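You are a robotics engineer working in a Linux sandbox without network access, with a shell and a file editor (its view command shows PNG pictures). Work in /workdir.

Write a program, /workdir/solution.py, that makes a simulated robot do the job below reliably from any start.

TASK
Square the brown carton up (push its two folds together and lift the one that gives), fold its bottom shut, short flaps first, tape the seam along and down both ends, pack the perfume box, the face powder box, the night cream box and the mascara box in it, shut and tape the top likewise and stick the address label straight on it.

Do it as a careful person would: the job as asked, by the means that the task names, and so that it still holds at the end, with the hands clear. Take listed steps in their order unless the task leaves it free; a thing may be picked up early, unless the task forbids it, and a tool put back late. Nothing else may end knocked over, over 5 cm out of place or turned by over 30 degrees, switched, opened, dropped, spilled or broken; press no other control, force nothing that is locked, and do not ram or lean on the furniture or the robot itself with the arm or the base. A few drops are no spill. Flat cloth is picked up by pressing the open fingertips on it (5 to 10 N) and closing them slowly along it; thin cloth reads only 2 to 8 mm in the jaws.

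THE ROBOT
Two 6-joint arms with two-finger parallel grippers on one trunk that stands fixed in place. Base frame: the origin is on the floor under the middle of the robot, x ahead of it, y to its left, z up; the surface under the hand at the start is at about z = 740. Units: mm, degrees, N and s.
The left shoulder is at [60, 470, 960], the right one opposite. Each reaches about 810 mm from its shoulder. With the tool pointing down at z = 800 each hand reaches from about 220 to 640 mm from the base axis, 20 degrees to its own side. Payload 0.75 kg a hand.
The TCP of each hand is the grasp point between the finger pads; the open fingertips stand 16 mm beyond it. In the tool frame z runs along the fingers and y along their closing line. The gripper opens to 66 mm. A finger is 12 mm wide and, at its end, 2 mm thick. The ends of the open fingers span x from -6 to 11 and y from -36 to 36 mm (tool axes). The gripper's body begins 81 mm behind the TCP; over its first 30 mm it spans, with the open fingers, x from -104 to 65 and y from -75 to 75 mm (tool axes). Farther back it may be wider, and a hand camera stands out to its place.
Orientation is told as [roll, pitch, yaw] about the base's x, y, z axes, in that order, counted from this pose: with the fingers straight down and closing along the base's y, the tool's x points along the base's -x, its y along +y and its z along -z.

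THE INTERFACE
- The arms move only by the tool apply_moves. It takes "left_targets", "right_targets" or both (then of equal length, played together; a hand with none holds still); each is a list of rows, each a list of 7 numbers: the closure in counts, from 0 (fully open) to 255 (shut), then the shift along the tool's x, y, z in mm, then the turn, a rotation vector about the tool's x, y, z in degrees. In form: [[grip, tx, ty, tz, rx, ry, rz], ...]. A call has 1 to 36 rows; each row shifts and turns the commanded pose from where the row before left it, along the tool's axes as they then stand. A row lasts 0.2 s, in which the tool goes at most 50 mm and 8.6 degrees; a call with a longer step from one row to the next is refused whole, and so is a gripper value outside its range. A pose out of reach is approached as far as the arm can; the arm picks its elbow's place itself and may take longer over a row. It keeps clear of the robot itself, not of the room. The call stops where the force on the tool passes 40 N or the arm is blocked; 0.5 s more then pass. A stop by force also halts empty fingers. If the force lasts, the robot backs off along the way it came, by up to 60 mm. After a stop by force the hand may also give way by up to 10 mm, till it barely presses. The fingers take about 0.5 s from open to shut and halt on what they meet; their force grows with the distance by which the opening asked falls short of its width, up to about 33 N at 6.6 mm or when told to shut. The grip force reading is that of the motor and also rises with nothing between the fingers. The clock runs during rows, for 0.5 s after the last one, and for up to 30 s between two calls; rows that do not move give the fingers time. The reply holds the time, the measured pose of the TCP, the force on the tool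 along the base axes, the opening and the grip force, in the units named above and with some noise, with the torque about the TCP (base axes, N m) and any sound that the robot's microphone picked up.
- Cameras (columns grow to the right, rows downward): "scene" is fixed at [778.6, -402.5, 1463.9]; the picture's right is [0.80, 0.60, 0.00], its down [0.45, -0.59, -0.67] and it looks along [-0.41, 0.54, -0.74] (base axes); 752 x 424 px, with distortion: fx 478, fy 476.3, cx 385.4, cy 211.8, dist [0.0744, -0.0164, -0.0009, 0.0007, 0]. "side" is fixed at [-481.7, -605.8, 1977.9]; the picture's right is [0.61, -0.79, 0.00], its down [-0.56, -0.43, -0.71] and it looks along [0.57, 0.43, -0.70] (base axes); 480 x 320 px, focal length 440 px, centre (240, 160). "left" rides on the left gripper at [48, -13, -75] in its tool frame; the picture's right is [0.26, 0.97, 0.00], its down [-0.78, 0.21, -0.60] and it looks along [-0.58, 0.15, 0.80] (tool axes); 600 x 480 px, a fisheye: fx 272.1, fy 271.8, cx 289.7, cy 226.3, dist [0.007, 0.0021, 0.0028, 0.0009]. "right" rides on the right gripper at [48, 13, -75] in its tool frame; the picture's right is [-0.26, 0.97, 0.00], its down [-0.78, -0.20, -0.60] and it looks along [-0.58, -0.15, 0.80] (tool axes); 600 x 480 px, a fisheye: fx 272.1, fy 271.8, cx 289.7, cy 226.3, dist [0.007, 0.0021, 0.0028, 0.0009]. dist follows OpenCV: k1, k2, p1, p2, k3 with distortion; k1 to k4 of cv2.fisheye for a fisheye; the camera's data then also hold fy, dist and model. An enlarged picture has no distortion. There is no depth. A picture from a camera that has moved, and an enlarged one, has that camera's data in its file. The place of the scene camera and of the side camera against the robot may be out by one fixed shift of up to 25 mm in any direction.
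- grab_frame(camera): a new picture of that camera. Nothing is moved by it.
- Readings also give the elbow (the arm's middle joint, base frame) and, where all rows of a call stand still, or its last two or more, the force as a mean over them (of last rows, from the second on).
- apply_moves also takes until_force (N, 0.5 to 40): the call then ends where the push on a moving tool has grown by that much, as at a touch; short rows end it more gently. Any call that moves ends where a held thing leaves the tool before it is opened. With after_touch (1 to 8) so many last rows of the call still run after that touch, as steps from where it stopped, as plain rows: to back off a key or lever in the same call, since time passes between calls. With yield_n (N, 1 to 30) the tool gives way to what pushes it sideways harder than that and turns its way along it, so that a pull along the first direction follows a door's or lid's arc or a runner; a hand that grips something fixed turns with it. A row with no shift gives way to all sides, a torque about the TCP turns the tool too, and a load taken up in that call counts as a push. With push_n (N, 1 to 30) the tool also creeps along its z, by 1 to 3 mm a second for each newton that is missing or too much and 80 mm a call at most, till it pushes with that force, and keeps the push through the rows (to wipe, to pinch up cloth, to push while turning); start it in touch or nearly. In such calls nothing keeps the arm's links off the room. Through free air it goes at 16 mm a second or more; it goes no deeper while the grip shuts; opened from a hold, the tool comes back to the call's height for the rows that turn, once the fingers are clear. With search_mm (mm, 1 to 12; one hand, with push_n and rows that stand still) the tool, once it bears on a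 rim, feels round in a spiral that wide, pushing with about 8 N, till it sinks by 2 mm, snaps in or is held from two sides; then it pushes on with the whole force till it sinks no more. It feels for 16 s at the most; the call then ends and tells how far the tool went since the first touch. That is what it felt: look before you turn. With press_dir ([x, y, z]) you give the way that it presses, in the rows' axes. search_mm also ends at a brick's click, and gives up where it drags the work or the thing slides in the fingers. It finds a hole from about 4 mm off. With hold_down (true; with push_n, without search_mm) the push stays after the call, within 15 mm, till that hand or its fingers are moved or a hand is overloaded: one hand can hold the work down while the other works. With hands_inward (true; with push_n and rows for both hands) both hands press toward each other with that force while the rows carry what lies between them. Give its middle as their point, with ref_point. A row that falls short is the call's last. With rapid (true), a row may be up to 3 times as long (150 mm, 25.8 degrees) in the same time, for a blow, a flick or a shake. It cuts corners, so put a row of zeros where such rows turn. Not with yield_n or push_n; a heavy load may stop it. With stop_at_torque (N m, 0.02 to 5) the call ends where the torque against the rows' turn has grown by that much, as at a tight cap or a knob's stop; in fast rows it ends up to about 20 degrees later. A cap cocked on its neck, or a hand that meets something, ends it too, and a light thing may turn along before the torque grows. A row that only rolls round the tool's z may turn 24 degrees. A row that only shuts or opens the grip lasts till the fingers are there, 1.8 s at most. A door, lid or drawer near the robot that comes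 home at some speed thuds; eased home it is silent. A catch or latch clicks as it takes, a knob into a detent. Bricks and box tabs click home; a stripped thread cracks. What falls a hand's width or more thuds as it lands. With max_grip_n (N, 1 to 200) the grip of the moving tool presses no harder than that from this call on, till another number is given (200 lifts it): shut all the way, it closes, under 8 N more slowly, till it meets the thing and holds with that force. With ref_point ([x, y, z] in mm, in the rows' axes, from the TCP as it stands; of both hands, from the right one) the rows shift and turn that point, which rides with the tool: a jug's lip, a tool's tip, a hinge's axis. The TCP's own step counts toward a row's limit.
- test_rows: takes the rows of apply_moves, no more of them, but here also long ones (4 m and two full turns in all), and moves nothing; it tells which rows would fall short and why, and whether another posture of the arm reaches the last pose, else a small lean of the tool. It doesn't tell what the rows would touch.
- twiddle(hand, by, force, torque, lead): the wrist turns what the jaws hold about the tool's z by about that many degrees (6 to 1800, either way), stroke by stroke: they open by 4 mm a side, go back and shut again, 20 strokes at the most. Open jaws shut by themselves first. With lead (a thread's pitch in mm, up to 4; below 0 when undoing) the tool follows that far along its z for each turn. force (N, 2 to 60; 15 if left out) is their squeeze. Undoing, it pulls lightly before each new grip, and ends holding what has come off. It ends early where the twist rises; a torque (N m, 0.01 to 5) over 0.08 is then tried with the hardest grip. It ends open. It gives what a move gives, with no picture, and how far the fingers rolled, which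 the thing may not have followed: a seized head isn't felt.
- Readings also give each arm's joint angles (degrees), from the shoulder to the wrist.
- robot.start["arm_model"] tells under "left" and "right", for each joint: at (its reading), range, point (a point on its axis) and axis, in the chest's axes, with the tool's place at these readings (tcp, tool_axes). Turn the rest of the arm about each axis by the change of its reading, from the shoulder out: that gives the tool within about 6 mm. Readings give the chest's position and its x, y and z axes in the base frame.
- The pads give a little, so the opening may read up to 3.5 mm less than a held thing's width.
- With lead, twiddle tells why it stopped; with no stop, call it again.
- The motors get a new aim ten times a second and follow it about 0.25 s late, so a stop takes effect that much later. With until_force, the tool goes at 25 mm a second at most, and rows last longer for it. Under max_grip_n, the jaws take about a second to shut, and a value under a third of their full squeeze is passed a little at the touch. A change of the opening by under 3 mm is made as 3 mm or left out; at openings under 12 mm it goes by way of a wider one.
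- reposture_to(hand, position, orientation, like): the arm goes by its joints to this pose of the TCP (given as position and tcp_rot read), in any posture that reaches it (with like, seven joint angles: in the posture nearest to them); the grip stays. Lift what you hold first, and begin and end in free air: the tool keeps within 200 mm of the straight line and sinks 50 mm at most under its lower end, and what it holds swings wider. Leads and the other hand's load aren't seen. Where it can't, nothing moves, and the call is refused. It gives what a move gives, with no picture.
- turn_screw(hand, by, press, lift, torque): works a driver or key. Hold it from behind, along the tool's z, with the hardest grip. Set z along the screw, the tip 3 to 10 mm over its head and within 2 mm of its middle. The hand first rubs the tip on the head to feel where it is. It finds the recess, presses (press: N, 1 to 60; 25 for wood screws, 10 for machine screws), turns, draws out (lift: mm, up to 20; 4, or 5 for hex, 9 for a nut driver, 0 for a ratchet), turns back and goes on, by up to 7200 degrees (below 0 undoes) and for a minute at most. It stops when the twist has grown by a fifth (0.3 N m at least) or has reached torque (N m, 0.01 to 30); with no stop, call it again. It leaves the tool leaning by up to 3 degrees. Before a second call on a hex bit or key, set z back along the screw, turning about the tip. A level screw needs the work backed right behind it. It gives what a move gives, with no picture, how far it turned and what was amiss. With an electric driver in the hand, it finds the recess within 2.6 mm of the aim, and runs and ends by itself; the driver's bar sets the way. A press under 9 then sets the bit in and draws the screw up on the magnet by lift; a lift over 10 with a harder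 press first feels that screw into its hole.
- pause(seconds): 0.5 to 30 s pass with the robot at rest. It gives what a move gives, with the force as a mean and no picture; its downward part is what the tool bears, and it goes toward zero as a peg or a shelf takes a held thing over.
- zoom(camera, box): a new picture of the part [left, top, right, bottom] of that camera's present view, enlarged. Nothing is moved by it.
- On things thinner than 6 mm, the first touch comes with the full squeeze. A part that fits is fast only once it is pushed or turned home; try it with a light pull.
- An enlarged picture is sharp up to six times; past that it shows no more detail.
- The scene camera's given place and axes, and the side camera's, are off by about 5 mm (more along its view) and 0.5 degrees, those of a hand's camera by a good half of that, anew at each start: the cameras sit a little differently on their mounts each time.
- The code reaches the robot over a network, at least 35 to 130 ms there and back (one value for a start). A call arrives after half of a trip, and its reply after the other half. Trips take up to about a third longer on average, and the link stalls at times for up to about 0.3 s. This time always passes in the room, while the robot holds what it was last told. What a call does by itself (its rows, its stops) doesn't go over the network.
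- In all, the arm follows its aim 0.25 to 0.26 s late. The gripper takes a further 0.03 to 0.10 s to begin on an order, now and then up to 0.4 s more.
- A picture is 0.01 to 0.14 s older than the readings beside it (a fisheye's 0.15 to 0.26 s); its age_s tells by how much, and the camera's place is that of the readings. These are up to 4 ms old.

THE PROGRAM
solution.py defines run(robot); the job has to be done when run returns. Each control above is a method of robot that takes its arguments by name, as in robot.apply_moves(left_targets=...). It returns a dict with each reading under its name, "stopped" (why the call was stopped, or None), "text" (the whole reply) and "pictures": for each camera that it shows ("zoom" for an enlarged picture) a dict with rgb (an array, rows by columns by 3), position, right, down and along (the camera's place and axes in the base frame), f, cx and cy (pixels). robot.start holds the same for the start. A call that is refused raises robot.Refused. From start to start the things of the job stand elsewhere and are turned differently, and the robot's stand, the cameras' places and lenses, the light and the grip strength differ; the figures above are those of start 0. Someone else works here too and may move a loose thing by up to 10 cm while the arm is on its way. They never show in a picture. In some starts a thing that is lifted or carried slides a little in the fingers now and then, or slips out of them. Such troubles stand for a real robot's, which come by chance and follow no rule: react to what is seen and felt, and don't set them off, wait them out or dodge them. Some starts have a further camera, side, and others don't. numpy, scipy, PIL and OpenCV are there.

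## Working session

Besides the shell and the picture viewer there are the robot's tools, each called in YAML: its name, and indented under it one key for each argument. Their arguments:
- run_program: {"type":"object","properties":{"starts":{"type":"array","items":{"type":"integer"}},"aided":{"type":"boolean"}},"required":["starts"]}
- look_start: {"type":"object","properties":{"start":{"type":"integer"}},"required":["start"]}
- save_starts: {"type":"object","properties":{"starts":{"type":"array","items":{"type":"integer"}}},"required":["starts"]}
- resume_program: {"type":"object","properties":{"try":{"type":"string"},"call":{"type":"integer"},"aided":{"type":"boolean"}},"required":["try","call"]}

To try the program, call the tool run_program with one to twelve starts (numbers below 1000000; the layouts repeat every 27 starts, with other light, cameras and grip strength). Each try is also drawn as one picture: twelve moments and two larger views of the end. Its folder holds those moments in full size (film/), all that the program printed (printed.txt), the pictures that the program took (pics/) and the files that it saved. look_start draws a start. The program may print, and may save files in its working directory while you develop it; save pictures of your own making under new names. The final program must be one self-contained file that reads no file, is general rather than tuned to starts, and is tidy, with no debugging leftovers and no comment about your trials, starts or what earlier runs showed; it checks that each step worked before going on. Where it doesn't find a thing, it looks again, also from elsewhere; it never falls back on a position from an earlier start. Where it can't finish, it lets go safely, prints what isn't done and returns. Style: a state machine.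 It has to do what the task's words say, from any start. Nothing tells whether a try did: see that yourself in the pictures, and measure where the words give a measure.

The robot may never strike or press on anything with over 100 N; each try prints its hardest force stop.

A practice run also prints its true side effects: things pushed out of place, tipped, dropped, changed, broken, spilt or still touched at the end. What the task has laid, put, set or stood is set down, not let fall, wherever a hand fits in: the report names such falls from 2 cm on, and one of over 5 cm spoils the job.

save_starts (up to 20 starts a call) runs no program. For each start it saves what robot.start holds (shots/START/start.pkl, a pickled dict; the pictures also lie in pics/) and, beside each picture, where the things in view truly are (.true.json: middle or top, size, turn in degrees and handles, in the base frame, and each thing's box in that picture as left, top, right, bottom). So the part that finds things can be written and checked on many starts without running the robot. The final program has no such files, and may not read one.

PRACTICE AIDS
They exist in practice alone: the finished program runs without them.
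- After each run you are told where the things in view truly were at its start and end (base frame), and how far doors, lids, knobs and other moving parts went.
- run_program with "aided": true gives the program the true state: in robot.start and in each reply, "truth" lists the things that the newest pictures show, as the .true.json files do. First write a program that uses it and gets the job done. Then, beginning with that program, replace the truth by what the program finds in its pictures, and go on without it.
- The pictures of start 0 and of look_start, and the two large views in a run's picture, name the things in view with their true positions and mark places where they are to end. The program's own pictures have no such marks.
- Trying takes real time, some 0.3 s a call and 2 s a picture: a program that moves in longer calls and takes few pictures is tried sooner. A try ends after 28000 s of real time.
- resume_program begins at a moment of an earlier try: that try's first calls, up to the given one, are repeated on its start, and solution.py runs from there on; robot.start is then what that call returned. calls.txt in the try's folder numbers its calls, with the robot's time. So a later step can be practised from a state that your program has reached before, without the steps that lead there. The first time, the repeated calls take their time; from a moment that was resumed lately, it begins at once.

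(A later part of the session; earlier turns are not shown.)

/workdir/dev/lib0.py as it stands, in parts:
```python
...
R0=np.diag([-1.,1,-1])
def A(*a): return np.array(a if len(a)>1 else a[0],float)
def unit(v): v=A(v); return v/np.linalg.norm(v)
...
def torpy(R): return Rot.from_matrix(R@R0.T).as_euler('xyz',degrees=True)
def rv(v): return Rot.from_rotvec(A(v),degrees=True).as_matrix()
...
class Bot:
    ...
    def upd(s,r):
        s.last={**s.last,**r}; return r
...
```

run_program:
  starts: [0]

```text
start 0: the program ran to its end; ended at 21 s after 23 calls; force stops 0; side effects: none; picture: runs/004_start0/film.png
truly, at the start (base frame, mm): perfume box middle [365.0, 334.0, 757.0], turned -5.0 degrees; brown carton inside top [348.0, 131.0, 813.0], turned -95.0 degrees; face powder box middle [420.0, -209.0, 752.0], turned 90.0 degrees; night cream box middle [508.0, 308.0, 758.0], turned 117.0 degrees; mascara box middle [332.0, -163.0, 751.0], turned 119.0 degrees; address label middle [498.0, -158.0, 815.0], turned -84.0 degrees; brown carton left bottom flap middle [313.0, 165.0, 748.0], turned to 0.0 degrees (shut 90.0, open 0.0); brown carton left wall middle [391.0, 157.0, 748.0], turned to 2.0 degrees (shut 90.0, open 0.0); brown carton front bottom flap middle [307.0, 135.0, 742.0], turned to 0.0 degrees (shut 90.0, open 0.0); brown carton left top flap middle [468.0, 150.0, 748.0], turned to 0.0 degrees (shut 90.0, open 0.0); brown carton front top flap middle [469.0, 120.0, 742.0], turned to 0.0 degrees (shut 90.0, open 0.0); brown carton back bottom flap middle [294.0, -4.0, 751.0], turned to 0.0 degrees (shut 90.0, open 0.0); brown carton right bottom flap middle [295.0, -35.0, 744.0], turned to -0.0 degrees (shut 90.0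, open 0.0); brown carton back wall middle [375.0, -12.0, 751.0], turned to 178.0 degrees (shut 90.0, open 0.0); brown carton right wall middle [372.0, -42.0, 744.0], turned to 2.0 degrees (shut 90.0, open 0.0); brown carton back top flap middle [456.0, -20.0, 751.0], turned to 0.0 degrees (shut 90.0, open 0.0)
truly, at the end (base frame, mm): perfume box middle [365.0, 334.0, 757.0], turned -5.0 degrees; brown carton inside top [348.0, 131.0, 813.0], turned -95.0 degrees; face powder box middle [420.0, -209.0, 752.0], turned 90.0 degrees; night cream box middle [508.0, 308.0, 758.0], turned 117.0 degrees; mascara box middle [332.0, -163.0, 751.0], turned 119.0 degrees; address label middle [498.0, -158.0, 815.0], turned -84.0 degrees; brown carton front top flap middle [469.0, 120.0, 742.0], turned to 0.0 degrees (shut 90.0, open 0.0); brown carton left top flap middle [468.0, 150.0, 748.0], turned to 0.0 degrees (shut 90.0, open 0.0); brown carton back top flap middle [456.0, -20.0, 751.0], turned to 0.0 degrees (shut 90.0, open 0.0); brown carton left wall middle [391.0, 157.0, 748.0], turned to 2.0 degrees (shut 90.0, open 0.0); label feeder middle [561.0, -151.0, 777.0], turned -84.0 degrees; brown carton back wall middle [375.0, -12.0, 751.0], turned to 178.0 degrees (shut 90.0, open 0.0); carton leaflet middle [840.0, 48.0, 873.0], turned -97.0 degrees; brown carton right wall middle [372.0, -42.0, 744.0], turned to 2.0 degrees (shut 90.0, open 0.0); brown carton left bottom flap middle [313.0, 165.0, 748.0], turned to 0.0 degrees (shut 90.0, open 0.0); brown carton front bottom flap middle [307.0, 135.0, 742.0], turned to 0.0 degrees (shut 90.0, open 0.0)
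truly, parts that move: brown carton left bottom flap turns from 90 (shut) to 0 (open) degrees: 0 at the start, 0 to 0 on the way, 0 at the end; brown carton left wall turns from 90 (shut) to 0 (open) degrees: 2 at the start, 2 to 2 on the way, 2 at the end; brown carton front bottom flap turns from 90 (shut) to 0 (open) degrees: 0 at the start, 0 to 0 on the way, 0 at the end; brown carton left top flap turns from 90 (shut) to 0 (open) degrees: 0 at the start, 0 to 0 on the way, 0 at the end; brown carton front top flap turns from 90 (shut) to 0 (open) degrees: 0 at the start, 0 to 0 on the way, 0 at the end; brown carton back bottom flap turns from 90 (shut) to 0 (open) degrees: 0 at the start, 0 to 0 on the way, 0 at the end; brown carton right bottom flap turns from 90 (shut) to 0 (open) degrees: -0 at the start, -0 to -0 on the way, -0 at the end; brown carton back wall turns from 90 (shut) to 0 (open) degrees: 178 at the start, 178 to 178 on the way, 178 at the end
1071.4] [-0.8, 0.5, 0.3] F [-2.5, -3.9, -3.8] w 66.0 0.0 q [61.4, 22.5, 0.0, 56.6, 0.1, 101.9, 61.1]
up2 t 10.8 stop None
   l [436.3, 372.7, 946.9] [0.2, 1.4, -0.1] F [-2.2, -0.5, -2.1] w 66.0 0.1 q [14.4, 9.9, 0.0, 99.3, 0.2, 72.2, 14.2]
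   r [280.4, -65.2, 1071.4] [-0.8, 0.5, 0.3] F [-2.4, -3.9, -2.8] w 66.0 0.0 q [61.4, 22.5, 0.0, 56.6, 0.1, 101.9, 61.1]
up2 t 11.6 stop None
   l [435.9, 372.8, 946.9] [0.2, 1.5, -0.1] F [-2.5, 0.2, -1.7] w 66.0 0.0 q [14.4, 9.9, 0.0, 99.3, 0.2, 72.3, 14.2]
   r [280.4, -65.2, 1071.4] [-0.8, 0.5, 0.3] F [-2.5, -4.4, -3.3] w 66.0 0.1 q [61.4, 22.5, 0.0, 56.6, 0.1, 101.9, 61.1]
up2 t 12.4 stop None
   l [436.7, 372.4, 949.2] [0.2, 1.5, -0.1] F [-2.7, 0.9, -1.5] w 66.0 0.1 q [14.4, 9.9, 0.0, 98.8, 0.2, 72.8, 14.2]
   r [280.4, -65.2, 1071.4] [-0.8, 0.5, 0.3] F [-3.2, -4.3, -2.3] w 66.0 0.1 q [61.4, 22.5, 0.0, 56.6, 0.1, 101.9, 61.1]
{'stopped': None, 'text': 'left hand would fall short: row 1 (row 1: the arm is stretched; short by 316.0 mm and 0.0 degrees; no clear posture reaches the last pose from here)', 'left hand would fall short': 'row 1 (row 1: the arm is stretched; short by 316.0 mm and 0.0 degrees; no clear posture reaches the last pose from here)', 'pictures': {}}
rep [480, 470, 880] [0, 0, 175] 1.3 t 15.3 stop None
   l [478.0, 469.3, 877.3] [0.0, -0.6, 174.6] F [-0.8, 0.2, 1.3] w 66.0 0.0 q [0.1, 19.7, 0.0, 99.2, 0.0, 61.6, 174.7]
   r [280.4, -65.2, 1071.4] [-0.8, 0.5, 0.3] F [-2.0, -4.2, -2.8] w 66.0 0.0 q [61.4, 22.5, 0.0, 56.6, 0.1, 101.9, 61.1]
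time_s: 15.3
left_position: [478.0, 469.3, 877.3]
left_tcp_rot: [0.0, -0.6, 174.6]
left_contact_forc
grab 0.9038383960723877 taken
rep [500, 470, 900] [0, 25, 0] 1.4 t 18.4 stop None
   l [496.5, 470.3, 894.3] [0.1, 25.7, 0.2] F [-7.2, -1.0, -0.3] w 66.0 0.1 q [0.0, 38.9, 0.0, 67.0, 0.0, 99.9, 0.1]
   r [280.4, -65.2, 1071.4] [-0.8, 0.5, 0.3] F [-2.7, -4.5, -2.9] w 66.0 0.1 q [61.4, 22.5, 0.0, 56.6, 0.1, 101.9, 61.1]
time_s: 18.4
left_position: [496.5, 470.3, 894.3]
left_tcp_rot: [0.1, 25.7, 0.2]
left_contact_force:
grab 0.7852647304534912 taken
rep [560, 60, 950] [0, -60, -20] 1.1 t 20.9 stop None
   l [558.1, 60.1, 925.1] [1.7, -57.6, -21.3] F [4.4, -5.0, -2.4] w 66.0 0.1 q [46.2, 35.7, 0.0, 81.4, -70.7, 23.9, 83.1]
   r [280.4, -65.2, 1071.5] [-0.8, 0.5, 0.3] F [-1.8, -4.1, -2.7] w 66.0 0.1 q [61.4, 22.5, 0.0, 56.6, 0.1, 101.9, 61.1]
time_s: 20.9
left_position: [558.1, 60.1, 925.1]
left_tcp_rot: [1.7, -57.6, -21.3]
left_contact_forc
grab 0.7003517150878906 taken
```

```bash
cd /workdir; grep -v '^   r ' runs/004_start0/printed.txt | head -70; ls runs/004_start0/pics; cat > dev/m.py <<'E'
#!/usr/bin/env python3
"""montage: m.py out cols width files..."""
import sys,cv2,numpy as np,os
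out,cols,w=sys.argv[1],int(sys.argv[2]),int(sys.argv[3]); ims=[]
for f in sys.argv[4:]:
    im=cv2.imread(f); im=cv2.resize(im,(w,int(im.shape[0]*w/im.shape[1])),interpolation=cv2.INTER_AREA)
    cv2.putText(im,os.path.basename(f)[:-4],(3,14),0,.5,(0,255,255),1); ims.append(im)
rows=[]
for i in range(0,len(ims),cols):
    r=ims[i:i+cols]; h=max(x.shape[0] for x in r)
    r=[np.pad(x,((0,h-x.shape[0]),(0,0),(0,0))) for x in r]+[np.zeros((h,w,3),np.uint8)]*(cols-len(r)); rows.append(np.hstack(r))
cv2.imwrite(out,np.vstack(rows))
E
chmod +x dev/m.py; dev/m.py v/a.png 3 600 $(ls runs/004_start0/pics/*.png | tail -5)
```

```text
start t 0.0 stop None
   l [358.7, 212.5, 1021.2] [0.5, 0.7, -0.1] F [0.5, 0.1, -0.3] w 66.0 0.0 q [40.7, 7.6, 0.0, 87.8, 0.1, 85.4, 40.5]
['Refused', 'start']
zero t 0.8 stop None
   l [358.6, 212.4, 1021.2] [0.4, 0.7, -0.1] F [-0.7, 0.8, -0.9] w 66.0 0.0 q [40.7, 7.6, 0.0, 87.8, 0.2, 85.4, 40.5]
time_s: 0.8
left_position: [358.6, 212.4, 1021.2]
left_tcp_rot: [0.4, 0.7, -0.1]
left_contact_force: [-0.7, 0.8, -0.9]
left_mean force: [-0.6, 0.05, -0.33]
left_moment: [-0.04, -0.11, -0.01]
left_width: 66.0
left_grasp_force: 0.0
left_joint angles: [40.7, 7.6, 0.0, 87.8, 0.2, 85.4, 40.5]
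left_elbow: [134.9, 406.2, 1249.0]
right_position: [280.4, -65.2, 1071.4]
right_tcp_rot: [-0.8, 0.5, 0.3]
right_contact_force: [-2.1, -4.2, -2.4]
right_mean force: [-1.85, -3.15, -1.82]
right_moment: [0.1, -0.07, 0.0]
right_width: 66.0
right_grasp_force: 0.1
right_joint angles: [61.4, 22.5, 0.0, 56.6, 0.1, 101.9, 61.1]
right_elbow: [141.0, -321.0, 1214.0]
left joints allow a turn about the tool's z of: [210.0, -130.0]
chest position: [-0.1, 0.0, 960.0]
chest axes: [[1.0, 0.0, 0.0], [0.0, 1.0, 0.0], [0.0, 0.0, 1.0]] [] 0.379849910736084
m 0.5 t 1.8 stop None
   l [379.8, 252.0, 998.2] [0.8, 1.5, 0.1] F [4.7, -3.4, 0.7] w 66.0 0.1 q [34.2, 7.4, 0.0, 92.6, 0.2, 81.7, 34.2]
m 0.5 t 2.7 stop None
   l [399.7, 292.4, 979.4] [0.5, 1.3, 0.0] F [3.8, -2.2, 0.6] w 66.0 0.1 q [27.5, 7.2, 0.0, 96.5, 0.2, 77.7, 27.4]
m 0.5 t 3.7 stop None
   l [419.7, 332.0, 966.4] [0.0, 0.4, 0.0] F [-0.1, -0.9, 1.6] w 66.0 0.1 q [20.9, 7.6, 0.0, 98.5, 0.2, 74.3, 20.8]
m 0.5 t 4.7 stop None
   l [438.8, 372.1, 946.0] [0.0, 0.5, 0.0] F [0.3, 0.2, 1.5] w 66.0 0.0 q [14.4, 9.9, 0.0, 99.5, 0.2, 71.2, 14.3]
zero t 5.7 stop None
   l [439.0, 372.0, 945.6] [0.0, 0.5, -0.1] F [0.8, -0.1, 2.4] w 66.0 0.1 q [14.4, 9.9, 0.0, 99.5, 0.2, 71.1, 14.2]
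zero t 6.7 stop None
   l [439.0, 372.0, 945.6] [0.0, 0.5, -0.1] F [0.9, 0.3, 1.8] w 66.0 0.0 q [14.4, 9.9, 0.0, 99.5, 0.2, 71.1, 14.2]
zero t 7.7 stop None
   l [439.0, 372.0, 945.6] [0.0, 0.5, -0.1] F [0.9, -0.7, 1.2] w 66.0 0.0 q [14.4, 9.9, 0.0, 99.5, 0.2, 71.1, 14.2]
up2 t 8.5 stop None
   l [439.0, 372.0, 945.6] [0.0, 0.5, -0.1] F [-2.2, -0.3, -0.5] w 66.0 0.1 q [14.4, 9.9, 0.0, 99.5, 0.2, 71.1, 14.2]
up2 t 9.2 stop None
   l [438.2, 372.2, 945.7] [0.0, 0.8, -0.1] F [-3.5, 1.2, -1.1] w 66.0 0.2 q [14.4, 9.9, 0.0, 99.5, 0.2, 71.4, 14.2]
up2 t 10.0 stop None
   l [437.0, 372.6, 945.9] [0.1, 1.1, -0.1] F [-2.4, -0.3, -0.9] w 66.0 0.0 q [14.4, 9.9, 0.0, 99.5, 0.2, 71.7, 14.2]
up2 t 10.8 stop None
   l [436.3, 372.7, 946.9] [0.2, 1.4, -0.1] F [-2.2, -0.5, -2.1] w 66.0 0.1 q [14.4, 9.9, 0.0, 99.3, 0.2, 72.2, 14.2]
up2 t 11.6 stop None
   l [435.9, 372.8, 946.9] [0.2, 1.5, -0.1] F [-2.5, 0.2, -1.7] w 66.0 0.0 q [14.4, 9.9, 0.0, 99.3, 0.2, 72.3, 14.2]
up2 t 12.4 stop None
   l [436.7, 372.4, 949.2] [0.2, 1.5, -0.1] F [-2.7, 0.9, -1.5] w 66.0 0.1 q [14.4, 9.9, 0.0, 98.8, 0.2, 72.8, 14.2]
{'stopped': None, 'text': 'left hand would fall short: row 1 (row 1: the arm is stretched; short by 316.0 mm and 0.0 degrees; no clear posture reaches the last pose from here)', 'left hand would fall short': 'row 1 (row 1: the arm is stretched; short by 316.0 mm and 0.0 degrees; no clear posture reaches the last pose from here)', 'pictures': {}}
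rep [480, 470, 880] [0, 0, 175] 1.3 t 15.3 stop None
   l [478.0, 469.3, 877.3] [0.0, -0.6, 174.6] F [-0.8, 0.2, 1.3] w 66.0 0.0 q [0.1, 19.7, 0.0, 99.2, 0.0, 61.6, 174.7]
time_s: 15.3
left_position: [478.0, 469.3, 877.3]
left_tcp_rot: [0.0, -0.6, 174.6]
left_contact_forc
grab 0.9038383960723877 taken
rep [500, 470, 900] [0, 25, 0] 1.4 t 18.4 stop None
   l [496.5, 470.3, 894.3] [0.1, 25.7, 0.2] F [-7.2, -1.0, -0.3] w 66.0 0.1 q [0.0, 38.9, 0.0, 67.0, 0.0, 99.9, 0.1]
time_s: 18.4
left_position: [496.5, 470.3, 894.3]
left_tcp_rot: [0.1, 25.7, 0.2]
left_contact_force:
grab 0.7852647304534912 taken
rep [560, 60, 950] [0, -60, -20] 1.1 t 20.9 stop None
   l [558.1, 60.1, 925.1] [1.7, -57.6, -21.3] F [4.4, -5.0, -2.4] w 66.0 0.1 q [46.2, 35.7, 0.0, 81.4, -70.7, 23.9, 83.1]
000_left.json
000_left.png
000_right.json
000_right.png
000_scene.json
000_scene.png
000_side.json
000_side.png
019_left.json
019_left.png
022_left.json
022_left.png
023_zoom.json
023_zoom.png
025_left.json
025_left.png
026_zoom.json
026_zoom.png
```

View /workdir/v/a.png

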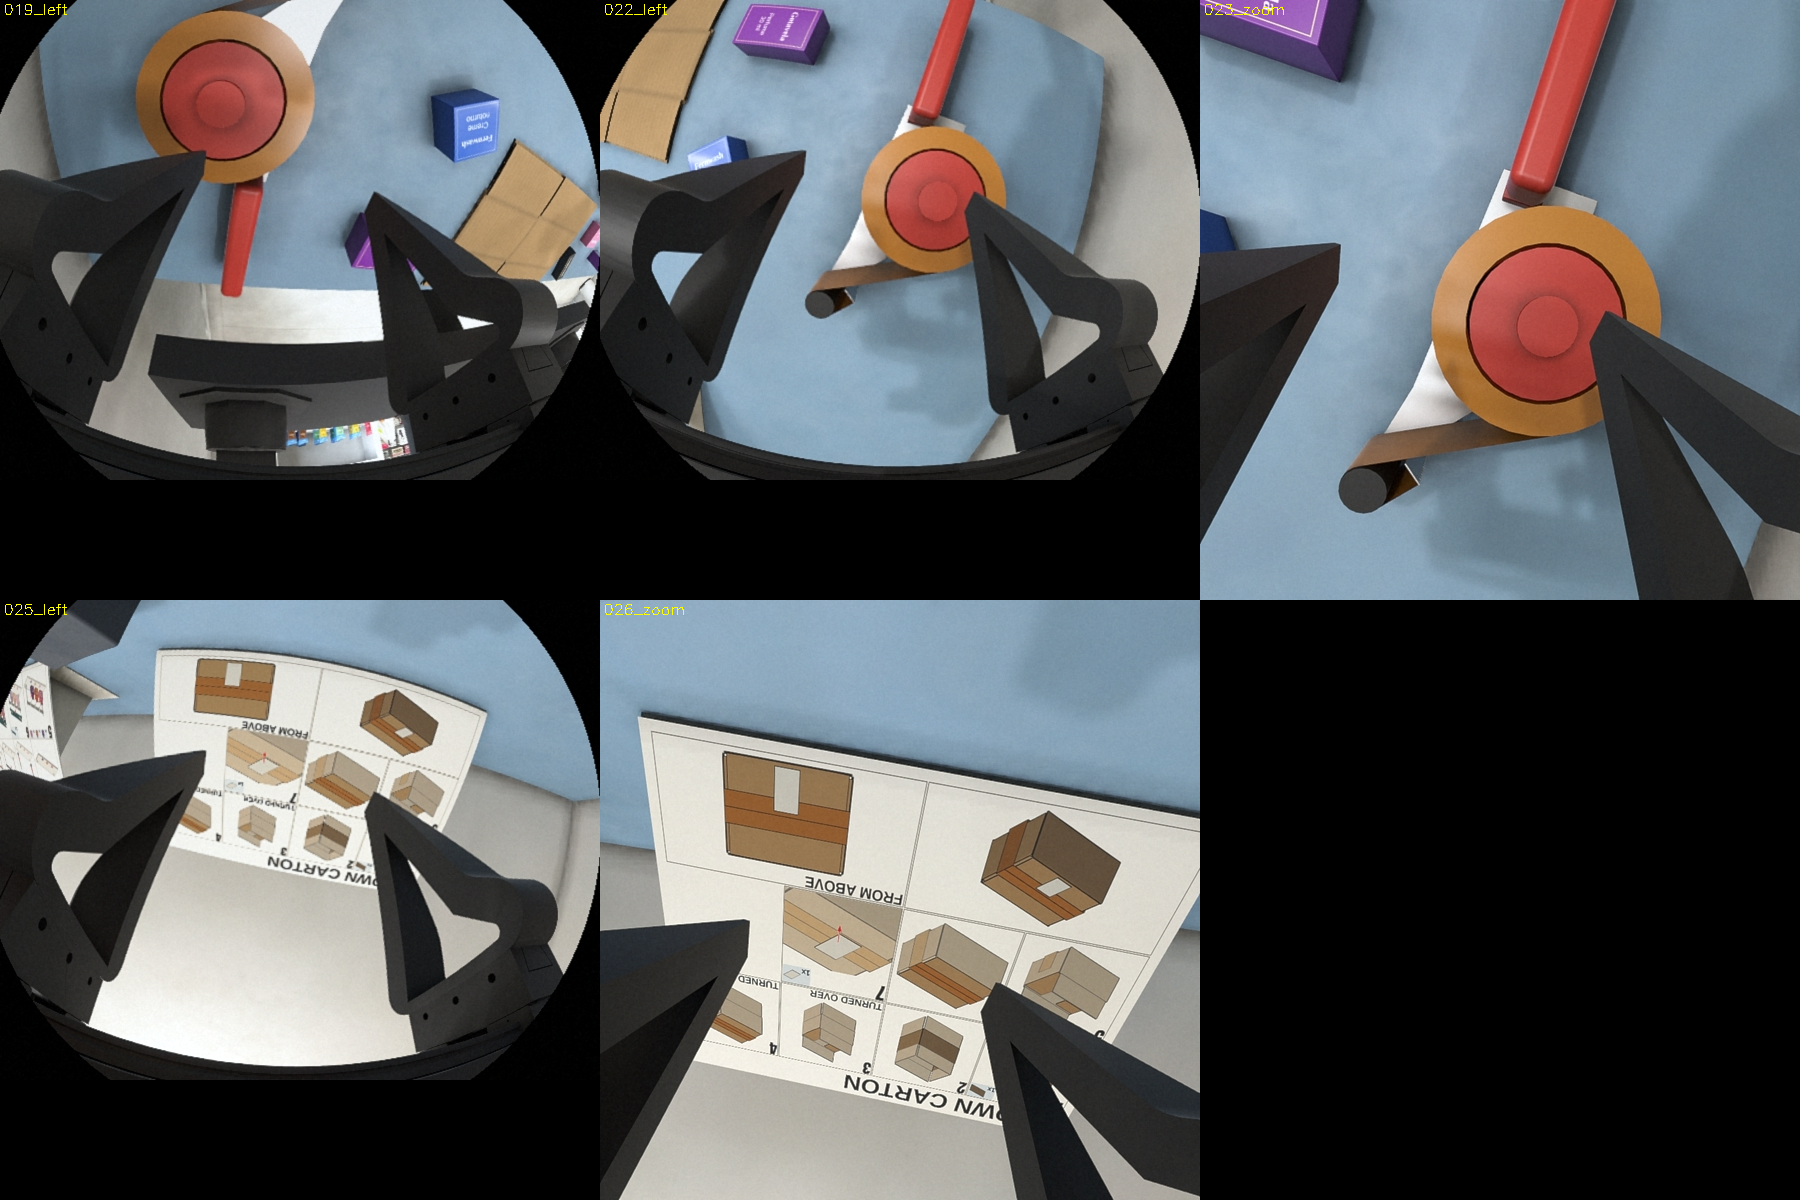

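```bash
cd /workdir; cat >> dev/lib0.py <<'E'
def project(pic,P):
    P=np.atleast_2d(A(P))-A(pic['position'])
    x,y,z=P@A(pic['right']),P@A(pic['down']),P@A(pic['along'])
    f,fy=pic['f'],pic.get('fy',pic['f']); m=pic.get('model')
    if m=='fisheye':
        r=np.hypot(x,y); t=np.arctan2(r,z); k=pic['dist']
        td=t*(1+k[0]*t**2+k[1]*t**4+k[2]*t**6+k[3]*t**8); s=td/np.maximum(r,1e-9); a,b=x*s,y*s
    else:
        a,b=x/z,y/z
        if m=='radial':
            k1,k2,p1,p2,k3=pic['dist']; r2=a*a+b*b; g=1+k1*r2+k2*r2**2+k3*r2**3
            a,b=a*g+2*p1*a*b+p2*(r2+2*a*a),b*g+p1*(r2+2*b*b)+2*p2*a*b
    return np.stack([a*f+pic['cx'],b*fy+pic['cy']],1)
def rays(pic,uv):
    uv=np.atleast_2d(A(uv)); f,fy=pic['f'],pic.get('fy',pic['f']); m=pic.get('model')
    a,b=(uv[:,0]-pic['cx'])/f,(uv[:,1]-pic['cy'])/fy
    if m=='fisheye':
        td=np.hypot(a,b); t=td.copy(); k=pic['dist']
        for _ in range(10): t=td/(1+k[0]*t**2+k[1]*t**4+k[2]*t**6+k[3]*t**8)
        s=np.sin(t)/np.maximum(td,1e-9); d=np.stack([a*s,b*s,np.cos(t)],1)
    else:
        if m=='radial':
            k1,k2,p1,p2,k3=pic['dist']; a0,b0=a,b
            for _ in range(10):
                r2=a*a+b*b; g=1+k1*r2+k2*r2**2+k3*r2**3
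                a,b=(a0-2*p1*a*b-p2*(r2+2*a*a))/g,(b0-p1*(r2+2*b*b)-2*p2*a*b)/g
        d=np.stack([a,b,np.ones_like(a)],1); d/=np.linalg.norm(d,axis=1,keepdims=True)
    return d@np.stack([A(pic['right']),A(pic['down']),A(pic['along'])])
def onplane(pic,uv,z):
    d=rays(pic,uv); o=A(pic['position']); return o+d*((z-o[2])/d[:,2])[:,None]
E
cat dev/lib0.py > solution.py; cat >> solution.py <<'E'
def run(robot):
    b=Bot(robot)
    def look(h,p,o,tgt,half):
        try: r=b.upd(robot.reposture_to(hand=h,position=p,orientation=o))
        except robot.Refused as e: print('REF',p,o,e); return
        robot.pause(seconds=.5)
        r=robot.grab_frame(camera=h); pic=r['pictures'][h]
        u,v=project(pic,tgt)[0]
        r=robot.zoom(camera=h,box=[int(max(0,u-half)),int(max(0,v-half)),int(min(600,u+half)),int(min(480,v+half))])
        for t in r['truth']:
            if 'gun' in t['name'] or 'leaf' in t['name']: print(t)
    look('left',[600,470,930],[0,25,0],[580,470,770],80)
    look('left',[610,450,860],[0,25,0],[610,450,790],70)
    look('left',[590,400,850],[0,-20,90],[610,450,770],80)
    look('left',[590,520,850],[0,-20,-90],[610,460,770],80)
    look('left',[400,470,930],[0,25,0],[400,470,770],140)
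    look('left',[400,400,850],[0,-30,90],[400,470,770],160)
    look('left',[400,540,850],[0,-30,-90],[400,470,770],160)
    look('left',[640,120,1000],[0,-30,-7],[840,48,873],130)
E
```

```text
(no output)
```

run_program:
  starts: [0]
  aided: true

```text
start 0: the program ran to its end; ended at 20 s after 23 calls; force stops 0; side effects: none; picture: runs/005_start0/film.png
truly, at the start (base frame, mm): perfume box middle [365.0, 334.0, 757.0], turned -5.0 degrees; brown carton inside top [348.0, 131.0, 813.0], turned -95.0 degrees; face powder box middle [420.0, -209.0, 752.0], turned 90.0 degrees; night cream box middle [508.0, 308.0, 758.0], turned 117.0 degrees; mascara box middle [332.0, -163.0, 751.0], turned 119.0 degrees; address label middle [498.0, -158.0, 815.0], turned -84.0 degrees; brown carton left bottom flap middle [313.0, 165.0, 748.0], turned to 0.0 degrees (shut 90.0, open 0.0); brown carton left wall middle [391.0, 157.0, 748.0], turned to 2.0 degrees (shut 90.0, open 0.0); brown carton front bottom flap middle [307.0, 135.0, 742.0], turned to 0.0 degrees (shut 90.0, open 0.0); brown carton left top flap middle [468.0, 150.0, 748.0], turned to 0.0 degrees (shut 90.0, open 0.0); brown carton front top flap middle [469.0, 120.0, 742.0], turned to 0.0 degrees (shut 90.0, open 0.0); brown carton back bottom flap middle [294.0, -4.0, 751.0], turned to 0.0 degrees (shut 90.0, open 0.0); brown carton right bottom flap middle [295.0, -35.0, 744.0], turned to -0.0 degrees (shut 90.0, open 0.0); brown carton back wall middle [375.0, -12.0, 751.0], turned to 178.0 degrees (shut 90.0, open 0.0); brown carton right wall middle [372.0, -42.0, 744.0], turned to 2.0 degrees (shut 90.0, open 0.0); brown carton back top flap middle [456.0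, -20.0, 751.0], turned to 0.0 degrees (shut 90.0, open 0.0)
truly, at the end (base frame, mm): brown carton middle [388.0, 127.0, 742.0], turned -95.0 degrees; perfume box middle [365.0, 334.0, 757.0], turned -5.0 degrees; brown carton inside top [348.0, 131.0, 813.0], turned -95.0 degrees; face powder box middle [420.0, -209.0, 752.0], turned 90.0 degrees; night cream box middle [508.0, 308.0, 758.0], turned 117.0 degrees; mascara box middle [332.0, -163.0, 751.0], turned 119.0 degrees; address label middle [498.0, -158.0, 815.0], turned -84.0 degrees; red tape gun middle [455.0, 498.0, 769.0], turned -5.0 degrees; brown carton back bottom flap middle [294.0, -4.0, 751.0], turned to 0.0 degrees (shut 90.0, open 0.0); brown carton right bottom flap middle [295.0, -35.0, 744.0], turned to -0.0 degrees (shut 90.0, open 0.0); brown carton back wall middle [375.0, -12.0, 751.0], turned to 178.0 degrees (shut 90.0, open 0.0); brown carton right wall middle [372.0, -42.0, 744.0], turned to 2.0 degrees (shut 90.0, open 0.0); brown carton back top flap middle [456.0, -20.0, 751.0], turned to 0.0 degrees (shut 90.0, open 0.0); brown carton front bottom flap middle [307.0, 135.0, 742.0], turned to 0.0 degrees (shut 90.0, open 0.0); brown carton left bottom flap middle [313.0, 165.0, 748.0], turned to 0.0 degrees (shut 90.0, open 0.0); brown carton left wall middle [391.0, 157.0, 748.0], turned to 2.0 degrees (shut 90.0, open 0.0)
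truly, parts that move: brown carton left bottom flap turns from 90 (shut) to 0 (open) degrees: 0 at the start, 0 to 0 on the way, 0 at the end; brown carton left wall turns from 90 (shut) to 0 (open) degrees: 2 at the start, 2 to 2 on the way, 2 at the end; brown carton front bottom flap turns from 90 (shut) to 0 (open) degrees: 0 at the start, 0 to 0 on the way, 0 at the end; brown carton left top flap turns from 90 (shut) to 0 (open) degrees: 0 at the start, 0 to 0 on the way, 0 at the end; brown carton front top flap turns from 90 (shut) to 0 (open) degrees: 0 at the start, 0 to 0 on the way, 0 at the end; brown carton back bottom flap turns from 90 (shut) to 0 (open) degrees: 0 at the start, 0 to 0 on the way, 0 at the end; brown carton right bottom flap turns from 90 (shut) to 0 (open) degrees: -0 at the start, -0 to -0 on the way, -0 at the end; brown carton back wall turns from 90 (shut) to 0 (open) degrees: 178 at the start, 178 to 178 on the way, 178 at the end
REF [600, 470, 930] [0, 25, 0] it found no way there; nothing moved
REF [610, 450, 860] [0, 25, 0] it found no way there; nothing moved
{'name': 'red tape gun', 'centre': [455.0, 498.0, 769.0], 'size': [307.0, 125.0, 58.0], 'yaw': -5.0, 'tilt': 0, 'foot_top_z': [740.0, 798.0], 'handles': [[361.0, 488.0, 769.0]]}
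{'name': 'red tape gun', 'centre': [455.0, 498.0, 769.0], 'size': [307.0, 125.0, 58.0], 'yaw': -5.0, 'tilt': 0, 'foot_top_z': [740.0, 798.0], 'handles': [[361.0, 488.0, 769.0]]}
{'name': 'red tape gun', 'centre': [455.0, 498.0, 769.0], 'size': [307.0, 125.0, 58.0], 'yaw': -5.0, 'tilt': 0, 'foot_top_z': [740.0, 798.0], 'handles': [[361.0, 488.0, 769.0]]}
{'name': 'red tape gun', 'centre': [455.0, 498.0, 769.0], 'size': [307.0, 125.0, 58.0], 'yaw': -5.0, 'tilt': 0, 'foot_top_z': [740.0, 798.0], 'handles': [[361.0, 488.0, 769.0]]}
{'name': 'red tape gun', 'centre': [455.0, 498.0, 769.0], 'size': [307.0, 125.0, 58.0], 'yaw': -5.0, 'tilt': 0, 'foot_top_z': [740.0, 798.0], 'handles': [[361.0, 488.0, 769.0]]}
REF [640, 120, 1000] [0, -30, -7] it found no way there; nothing moved
```

```bash
cd /workdir; python3 -c "
import cv2
im=cv2.imread('runs/004_start0/pics/026_zoom.png')[100:540,20:600][::-1,::-1]
cv2.imwrite('v/poster.png',cv2.resize(im,None,fx=2,fy=2,interpolation=cv2.INTER_CUBIC))"; dev/m.py v/a.png 3 600 runs/005_start0/pics/*zoom.png v/poster.png
```

```text
(no output)
```

View /workdir/v/a.png

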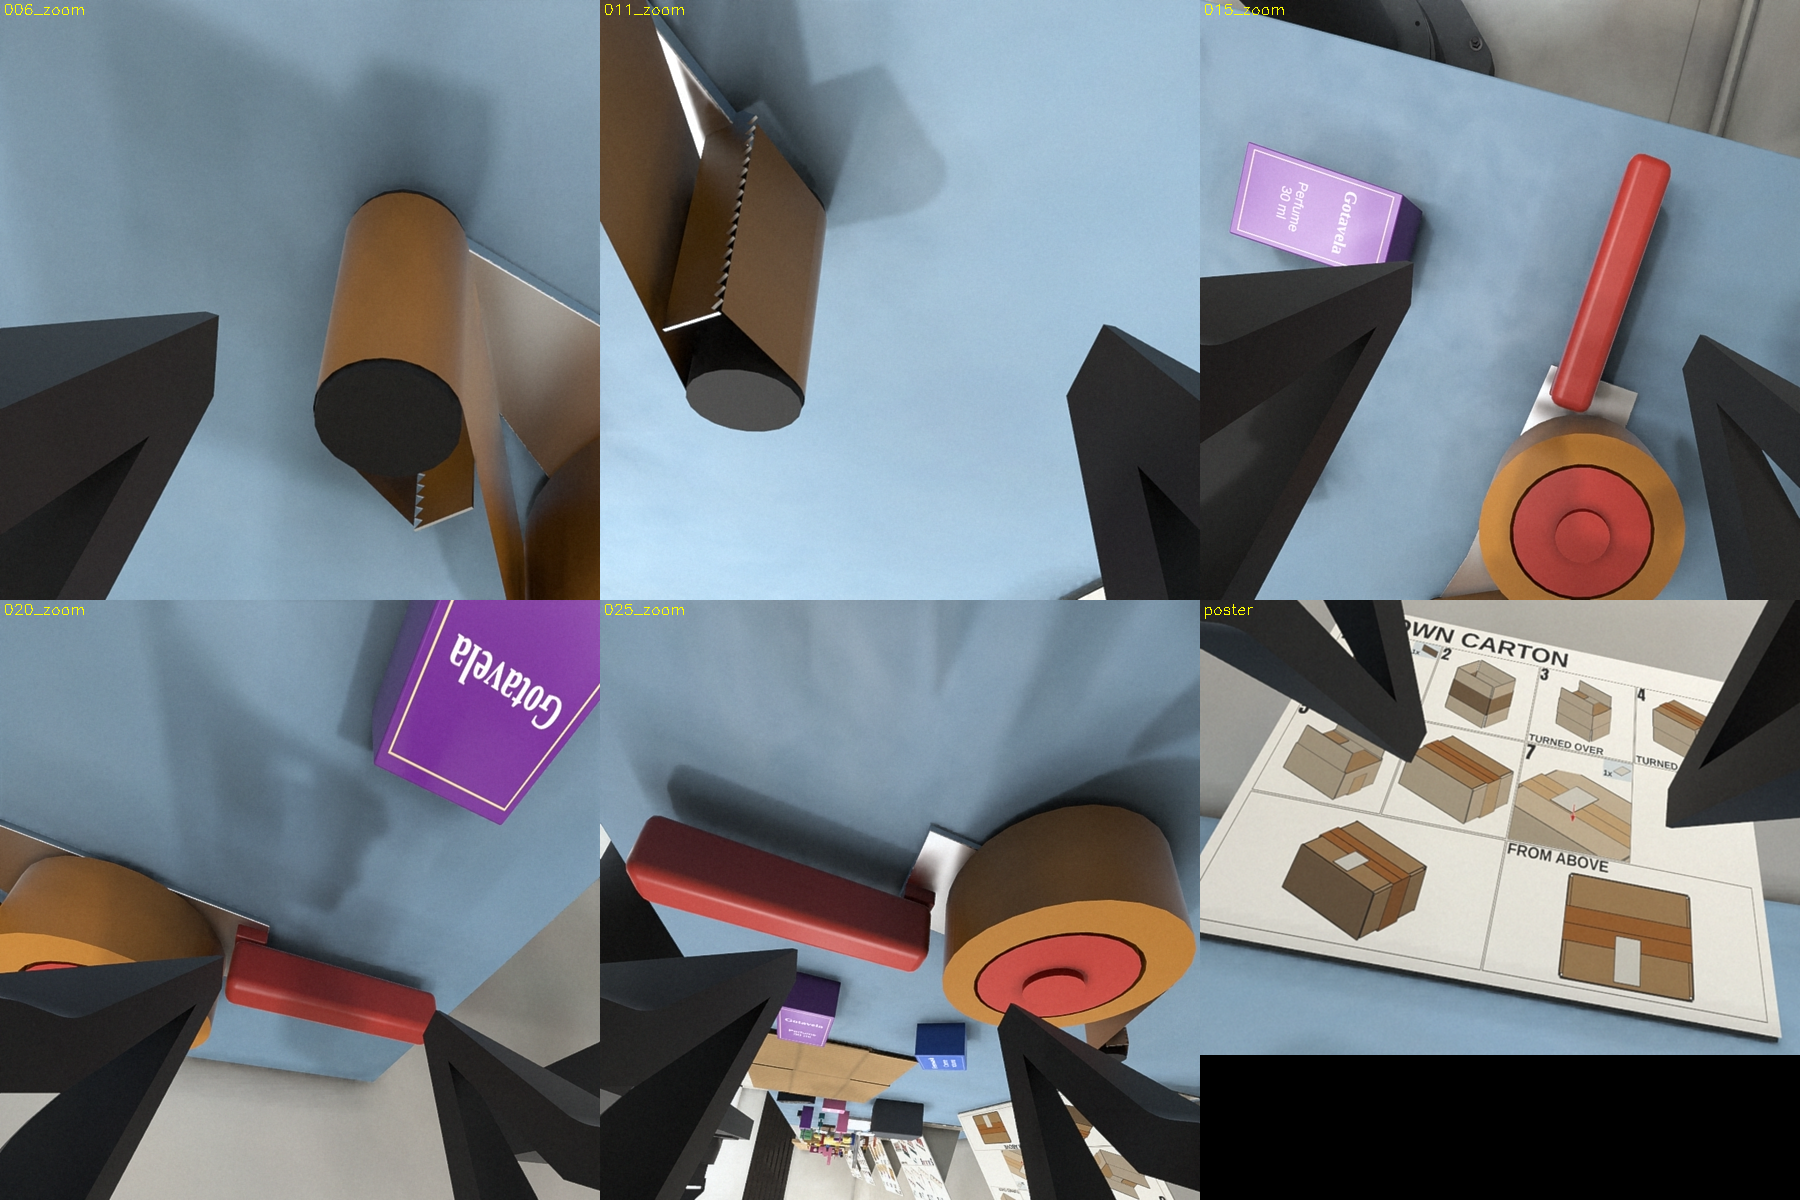

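View /workdir/v/poster.png

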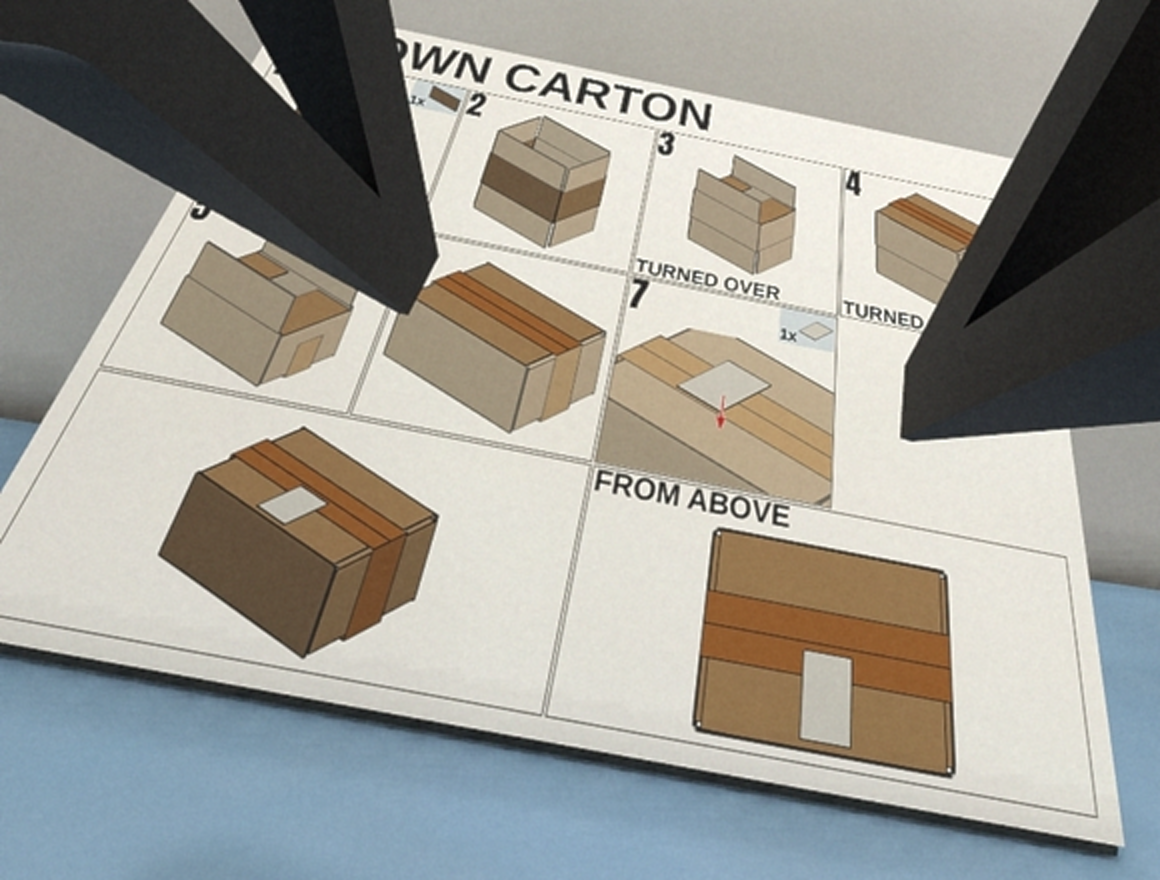

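```bash
cd /workdir; cat >> dev/lib0.py <<'E'
class Kin:
    def __init__(s,m,chest):
        s.idx=[0,1,3,4,5,6]; s.at=A(m['at'])[s.idx]; s.lim=A(m['range'])[s.idx]
        s.pt=A(m['point'])[s.idx]+A(chest); s.ax=np.array([unit(m['axis'][i]) for i in s.idx])
        s.p=A(m['tcp'])+A(chest); U,_,V=np.linalg.svd(A(m['tool_axes']).T); s.R=U@V
    def fk(s,q,full=False):
        R=np.eye(3); t=np.zeros(3); P=[];X=[]
        for i in range(6):
            P.append(R@s.pt[i]+t); X.append(R@s.ax[i])
            Q=cv2.Rodrigues(s.ax[i]*np.radians(q[i]-s.at[i]))[0]
            t=R@(s.pt[i]-Q@s.pt[i])+t; R=R@Q
        if full: return R@s.p+t,R@s.R,np.array(P),np.array(X)
        return R@s.p+t,R@s.R
    def ik(s,p,R,q):
        q=A(q).copy()
        for _ in range(60):
            p0,R0_,P,X=s.fk(q,True)
            e=np.r_[p-p0,200*cv2.Rodrigues(R@R0_.T)[0].ravel()]
            if np.linalg.norm(e)<.2: break
            J=np.vstack([np.cross(X,p0-P).T,200*X.T])
            d=np.degrees(J.T@np.linalg.solve(J@J.T+100*np.eye(6),e)); d*=min(1,20/np.abs(d).max())
            q=np.clip(q+d,s.lim[:,0],s.lim[:,1])
        return q,np.linalg.norm(e)
def q6(l,h): return A(l[h+'_joint angles'])[[0,1,3,4,5,6]]
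E
cat dev/lib0.py > solution.py; cat >> solution.py <<'E'
import pickle
def run(robot):
    b=Bot(robot); rng=np.random.default_rng(0); out=[]
    tr={t['name']:t for t in robot.start['truth']}
    c=A(tr['brown carton inside']['top']); c[2]=745; c[1]-=60; c[0]+=40
    for h,sg in(('left',1),('right',-1)):
        o='right' if h=='left' else 'left'
        b.upd(robot.reposture_to(hand=o,position=[330,-sg*430,1000],orientation=[0,0,0]))
        K=Kin(robot.start['arm_model'][h],robot.start['chest position']); n=0
        while n<16:
            R=rv([0,0,rng.uniform(-150,150) if n%2 else rng.uniform(-40,40)])@R0
            tilt=rng.uniform(0,65); az=np.radians(rng.uniform(-30,130))
            R=rv(np.cross([0,0,-1],[np.cos(az),-sg*np.sin(az),0])*tilt)@R
            al=R@A(-.58,.15*sg,.8); al=unit(al-R@A(.2,0,0))
            if al[2]>-.55: continue
            p=c+A(*rng.uniform(-50,50,2),0)-al*rng.uniform(260,380)-R@A(48,-13*sg,-75)
            if p[2]<900 or p[0]>560 or p[0]<270: continue
            q,e=K.ik(p,R,q6(b.last,h))
            if e>1: continue
            try: b.upd(robot.reposture_to(hand=h,position=p.tolist(),orientation=torpy(R).tolist()))
            except robot.Refused as e: print(e); continue
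            b.upd(robot.pause(seconds=.5)); r=robot.grab_frame(camera=h); n+=1
            for t in r['truth']: tr[t['name']]=t
            out.append(dict(h=h,pic=r['pictures'][h],cmd=(p,R),**{k:v for k,v in b.last.items() if k.startswith(h+'_')}))
    pickle.dump(dict(out=out,truth=tr,model=robot.start['arm_model']),open('cal.pkl','wb'))
E
```

```text
(no output)
```

run_program:
  starts: [1,12]
  aided: true

```text
start 1: the program ran to its end; ended at 106 s after 98 calls; force stops 0; side effects: none; picture: runs/006_start1/film.png
truly, at the start (base frame, mm): perfume box middle [323.0, 280.0, 757.0], turned 13.0 degrees; brown carton inside top [355.0, 105.0, 813.0], turned -90.0 degrees; face powder box middle [459.0, -317.0, 752.0], turned -10.0 degrees; night cream box middle [473.0, 291.0, 758.0], turned 164.0 degrees; mascara box middle [359.0, -225.0, 751.0], turned 175.0 degrees; address label middle [513.0, -240.0, 815.0], turned -90.0 degrees; brown carton left bottom flap middle [318.0, 135.0, 748.0], turned to 0.0 degrees (shut 90.0, open 0.0); brown carton front bottom flap middle [314.0, 105.0, 742.0], turned to 0.0 degrees (shut 90.0, open 0.0); brown carton left wall middle [395.0, 135.0, 748.0], turned to 2.0 degrees (shut 90.0, open 0.0); brown carton back bottom flap middle [314.0, -35.0, 751.0], turned to 0.0 degrees (shut 90.0, open 0.0); brown carton right bottom flap middle [318.0, -65.0, 744.0], turned to -0.0 degrees (shut 90.0, open 0.0); brown carton left top flap middle [472.0, 135.0, 748.0], turned to 0.0 degrees (shut 90.0, open 0.0); brown carton front top flap middle [476.0, 105.0, 742.0], turned to 0.0 degrees (shut 90.0, open 0.0); brown carton back wall middle [395.0, -35.0, 751.0], turned to 178.0 degrees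 (shut 90.0, open 0.0); brown carton right wall middle [395.0, -65.0, 744.0], turned to 2.0 degrees (shut 90.0, open 0.0); brown carton back top flap middle [476.0, -35.0, 751.0], turned to 0.0 degrees (shut 90.0, open 0.0)
truly, at the end (base frame, mm): perfume box middle [323.0, 280.0, 757.0], turned 13.0 degrees; brown carton inside top [355.0, 105.0, 813.0], turned -90.0 degrees; face powder box middle [459.0, -317.0, 752.0], turned -10.0 degrees; night cream box middle [473.0, 291.0, 758.0], turned 164.0 degrees; mascara box middle [359.0, -225.0, 751.0], turned 175.0 degrees; address label middle [513.0, -240.0, 815.0], turned -90.0 degrees; brown carton right top flap middle [472.0, -65.0, 744.0], turned to -0.0 degrees (shut 90.0, open 0.0); brown carton right wall middle [395.0, -65.0, 744.0], turned to 2.0 degrees (shut 90.0, open 0.0); brown carton back wall middle [395.0, -35.0, 751.0], turned to 178.0 degrees (shut 90.0, open 0.0); brown carton back top flap middle [476.0, -35.0, 751.0], turned to 0.0 degrees (shut 90.0, open 0.0); label feeder middle [576.0, -240.0, 777.0], turned -90.0 degrees; brown carton right bottom flap middle [318.0, -65.0, 744.0], turned to -0.0 degrees (shut 90.0, open 0.0); brown carton back bottom flap middle [314.0, -35.0, 751.0], turned to 0.0 degrees (shut 90.0, open 0.0); red tape gun middle [424.0, 410.0, 769.0], turned 0.0 degrees; pink sponge pack middle [405.0, -410.0, 785.0], turned -90.0 degrees; orange sponge pack middle [505.0, -410.0, 785.0], turned -90.0 degrees
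truly, parts that move: brown carton left bottom flap turns from 90 (shut) to 0 (open) degrees: 0 at the start, 0 to 0 on the way, 0 at the end; brown carton front bottom flap turns from 90 (shut) to 0 (open) degrees: 0 at the start, 0 to 0 on the way, 0 at the end; brown carton left wall turns from 90 (shut) to 0 (open) degrees: 2 at the start, 2 to 2 on the way, 2 at the end; brown carton back bottom flap turns from 90 (shut) to 0 (open) degrees: 0 at the start, 0 to 0 on the way, 0 at the end; brown carton right bottom flap turns from 90 (shut) to 0 (open) degrees: -0 at the start, -0 to -0 on the way, -0 at the end; brown carton left top flap turns from 90 (shut) to 0 (open) degrees: 0 at the start, 0 to 0 on the way, 0 at the end; brown carton front top flap turns from 90 (shut) to 0 (open) degrees: 0 at the start, 0 to 0 on the way, 0 at the end; brown carton back wall turns from 90 (shut) to 0 (open) degrees: 178 at the start, 178 to 178 on the way, 178 at the end

start 12: the program ran to its end; ended at 106 s after 98 calls; force stops 0; side effects: none; picture: runs/006_start12/film.png
truly, at the start (base frame, mm): brown carton middle [395.0, 105.0, 742.0], turned -90.0 degrees; perfume box middle [305.0, 270.0, 757.0], turned -90.0 degrees; brown carton inside top [355.0, 105.0, 813.0], turned -90.0 degrees; face powder box middle [562.0, -62.0, 752.0], turned -126.0 degrees; night cream box middle [405.0, 298.0, 758.0], turned -77.0 degrees; mascara box middle [415.0, -295.0, 751.0], turned -61.0 degrees; address label middle [513.0, -240.0, 815.0], turned -90.0 degrees; brown carton back wall middle [395.0, -35.0, 751.0], turned to 178.0 degrees (shut 90.0, open 0.0); red tape gun middle [424.0, 410.0, 769.0], turned 0.0 degrees; brown carton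 back bottom flap middle [314.0, -35.0, 751.0], turned to 0.0 degrees (shut 90.0, open 0.0); brown carton back top flap middle [476.0, -35.0, 751.0], turned to 0.0 degrees (shut 90.0, open 0.0); brown carton left wall middle [395.0, 135.0, 748.0], turned to 2.0 degrees (shut 90.0, open 0.0); brown carton left bottom flap middle [318.0, 135.0, 748.0], turned to 0.0 degrees (shut 90.0, open 0.0); brown carton left top flap middle [472.0, 135.0, 748.0], turned to 0.0 degrees (shut 90.0, open 0.0); label feeder middle [576.0, -240.0, 777.0], turned -90.0 degrees; brown carton front bottom flap middle [314.0, 105.0, 742.0], turned to 0.0 degrees (shut 90.0, open 0.0)
truly, at the end (base frame, mm): brown carton middle [395.0, 105.0, 742.0], turned -90.0 degrees; perfume box middle [305.0, 270.0, 757.0], turned -90.0 degrees; brown carton inside top [355.0, 105.0, 813.0], turned -90.0 degrees; face powder box middle [562.0, -62.0, 752.0], turned -126.0 degrees; night cream box middle [405.0, 298.0, 758.0], turned -77.0 degrees; mascara box middle [415.0, -295.0, 751.0], turned -61.0 degrees; address label middle [513.0, -240.0, 815.0], turned -90.0 degrees; brown carton right wall middle [395.0, -65.0, 744.0], turned to 2.0 degrees (shut 90.0, open 0.0); brown carton right top flap middle [472.0, -65.0, 744.0], turned to -0.0 degrees (shut 90.0, open 0.0); brown carton back wall middle [395.0, -35.0, 751.0], turned to 178.0 degrees (shut 90.0, open 0.0); brown carton back top flap middle [476.0, -35.0, 751.0], turned to 0.0 degrees (shut 90.0, open 0.0); label feeder middle [576.0, -240.0, 777.0], turned -90.0 degrees; brown carton back bottom flap middle [314.0, -35.0, 751.0], turned to 0.0 degrees (shut 90.0, open 0.0); red tape gun middle [424.0, 410.0, 769.0], turned 0.0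 degrees; pink sponge pack middle [405.0, -410.0, 785.0], turned -90.0 degrees; orange sponge pack middle [505.0, -410.0, 785.0], turned -90.0 degrees
truly, parts that move: brown carton back wall turns from 90 (shut) to 0 (open) degrees: 178 at the start, 178 to 178 on the way, 178 at the end; brown carton back bottom flap turns from 90 (shut) to 0 (open) degrees: 0 at the start, 0 to 0 on the way, 0 at the end; brown carton back top flap turns from 90 (shut) to 0 (open) degrees: 0 at the start, 0 to 0 on the way, 0 at the end; brown carton left wall turns from 90 (shut) to 0 (open) degrees: 2 at the start, 2 to 2 on the way, 2 at the end; brown carton left bottom flap turns from 90 (shut) to 0 (open) degrees: 0 at the start, 0 to 0 on the way, 0 at the end; brown carton left top flap turns from 90 (shut) to 0 (open) degrees: 0 at the start, 0 to 0 on the way, 0 at the end; brown carton front bottom flap turns from 90 (shut) to 0 (open) degrees: 0 at the start, 0 to 0 on the way, 0 at the end; brown carton front top flap turns from 90 (shut) to 0 (open) degrees: 0 at the start, 0 to 0 on the way, 0 at the end
```

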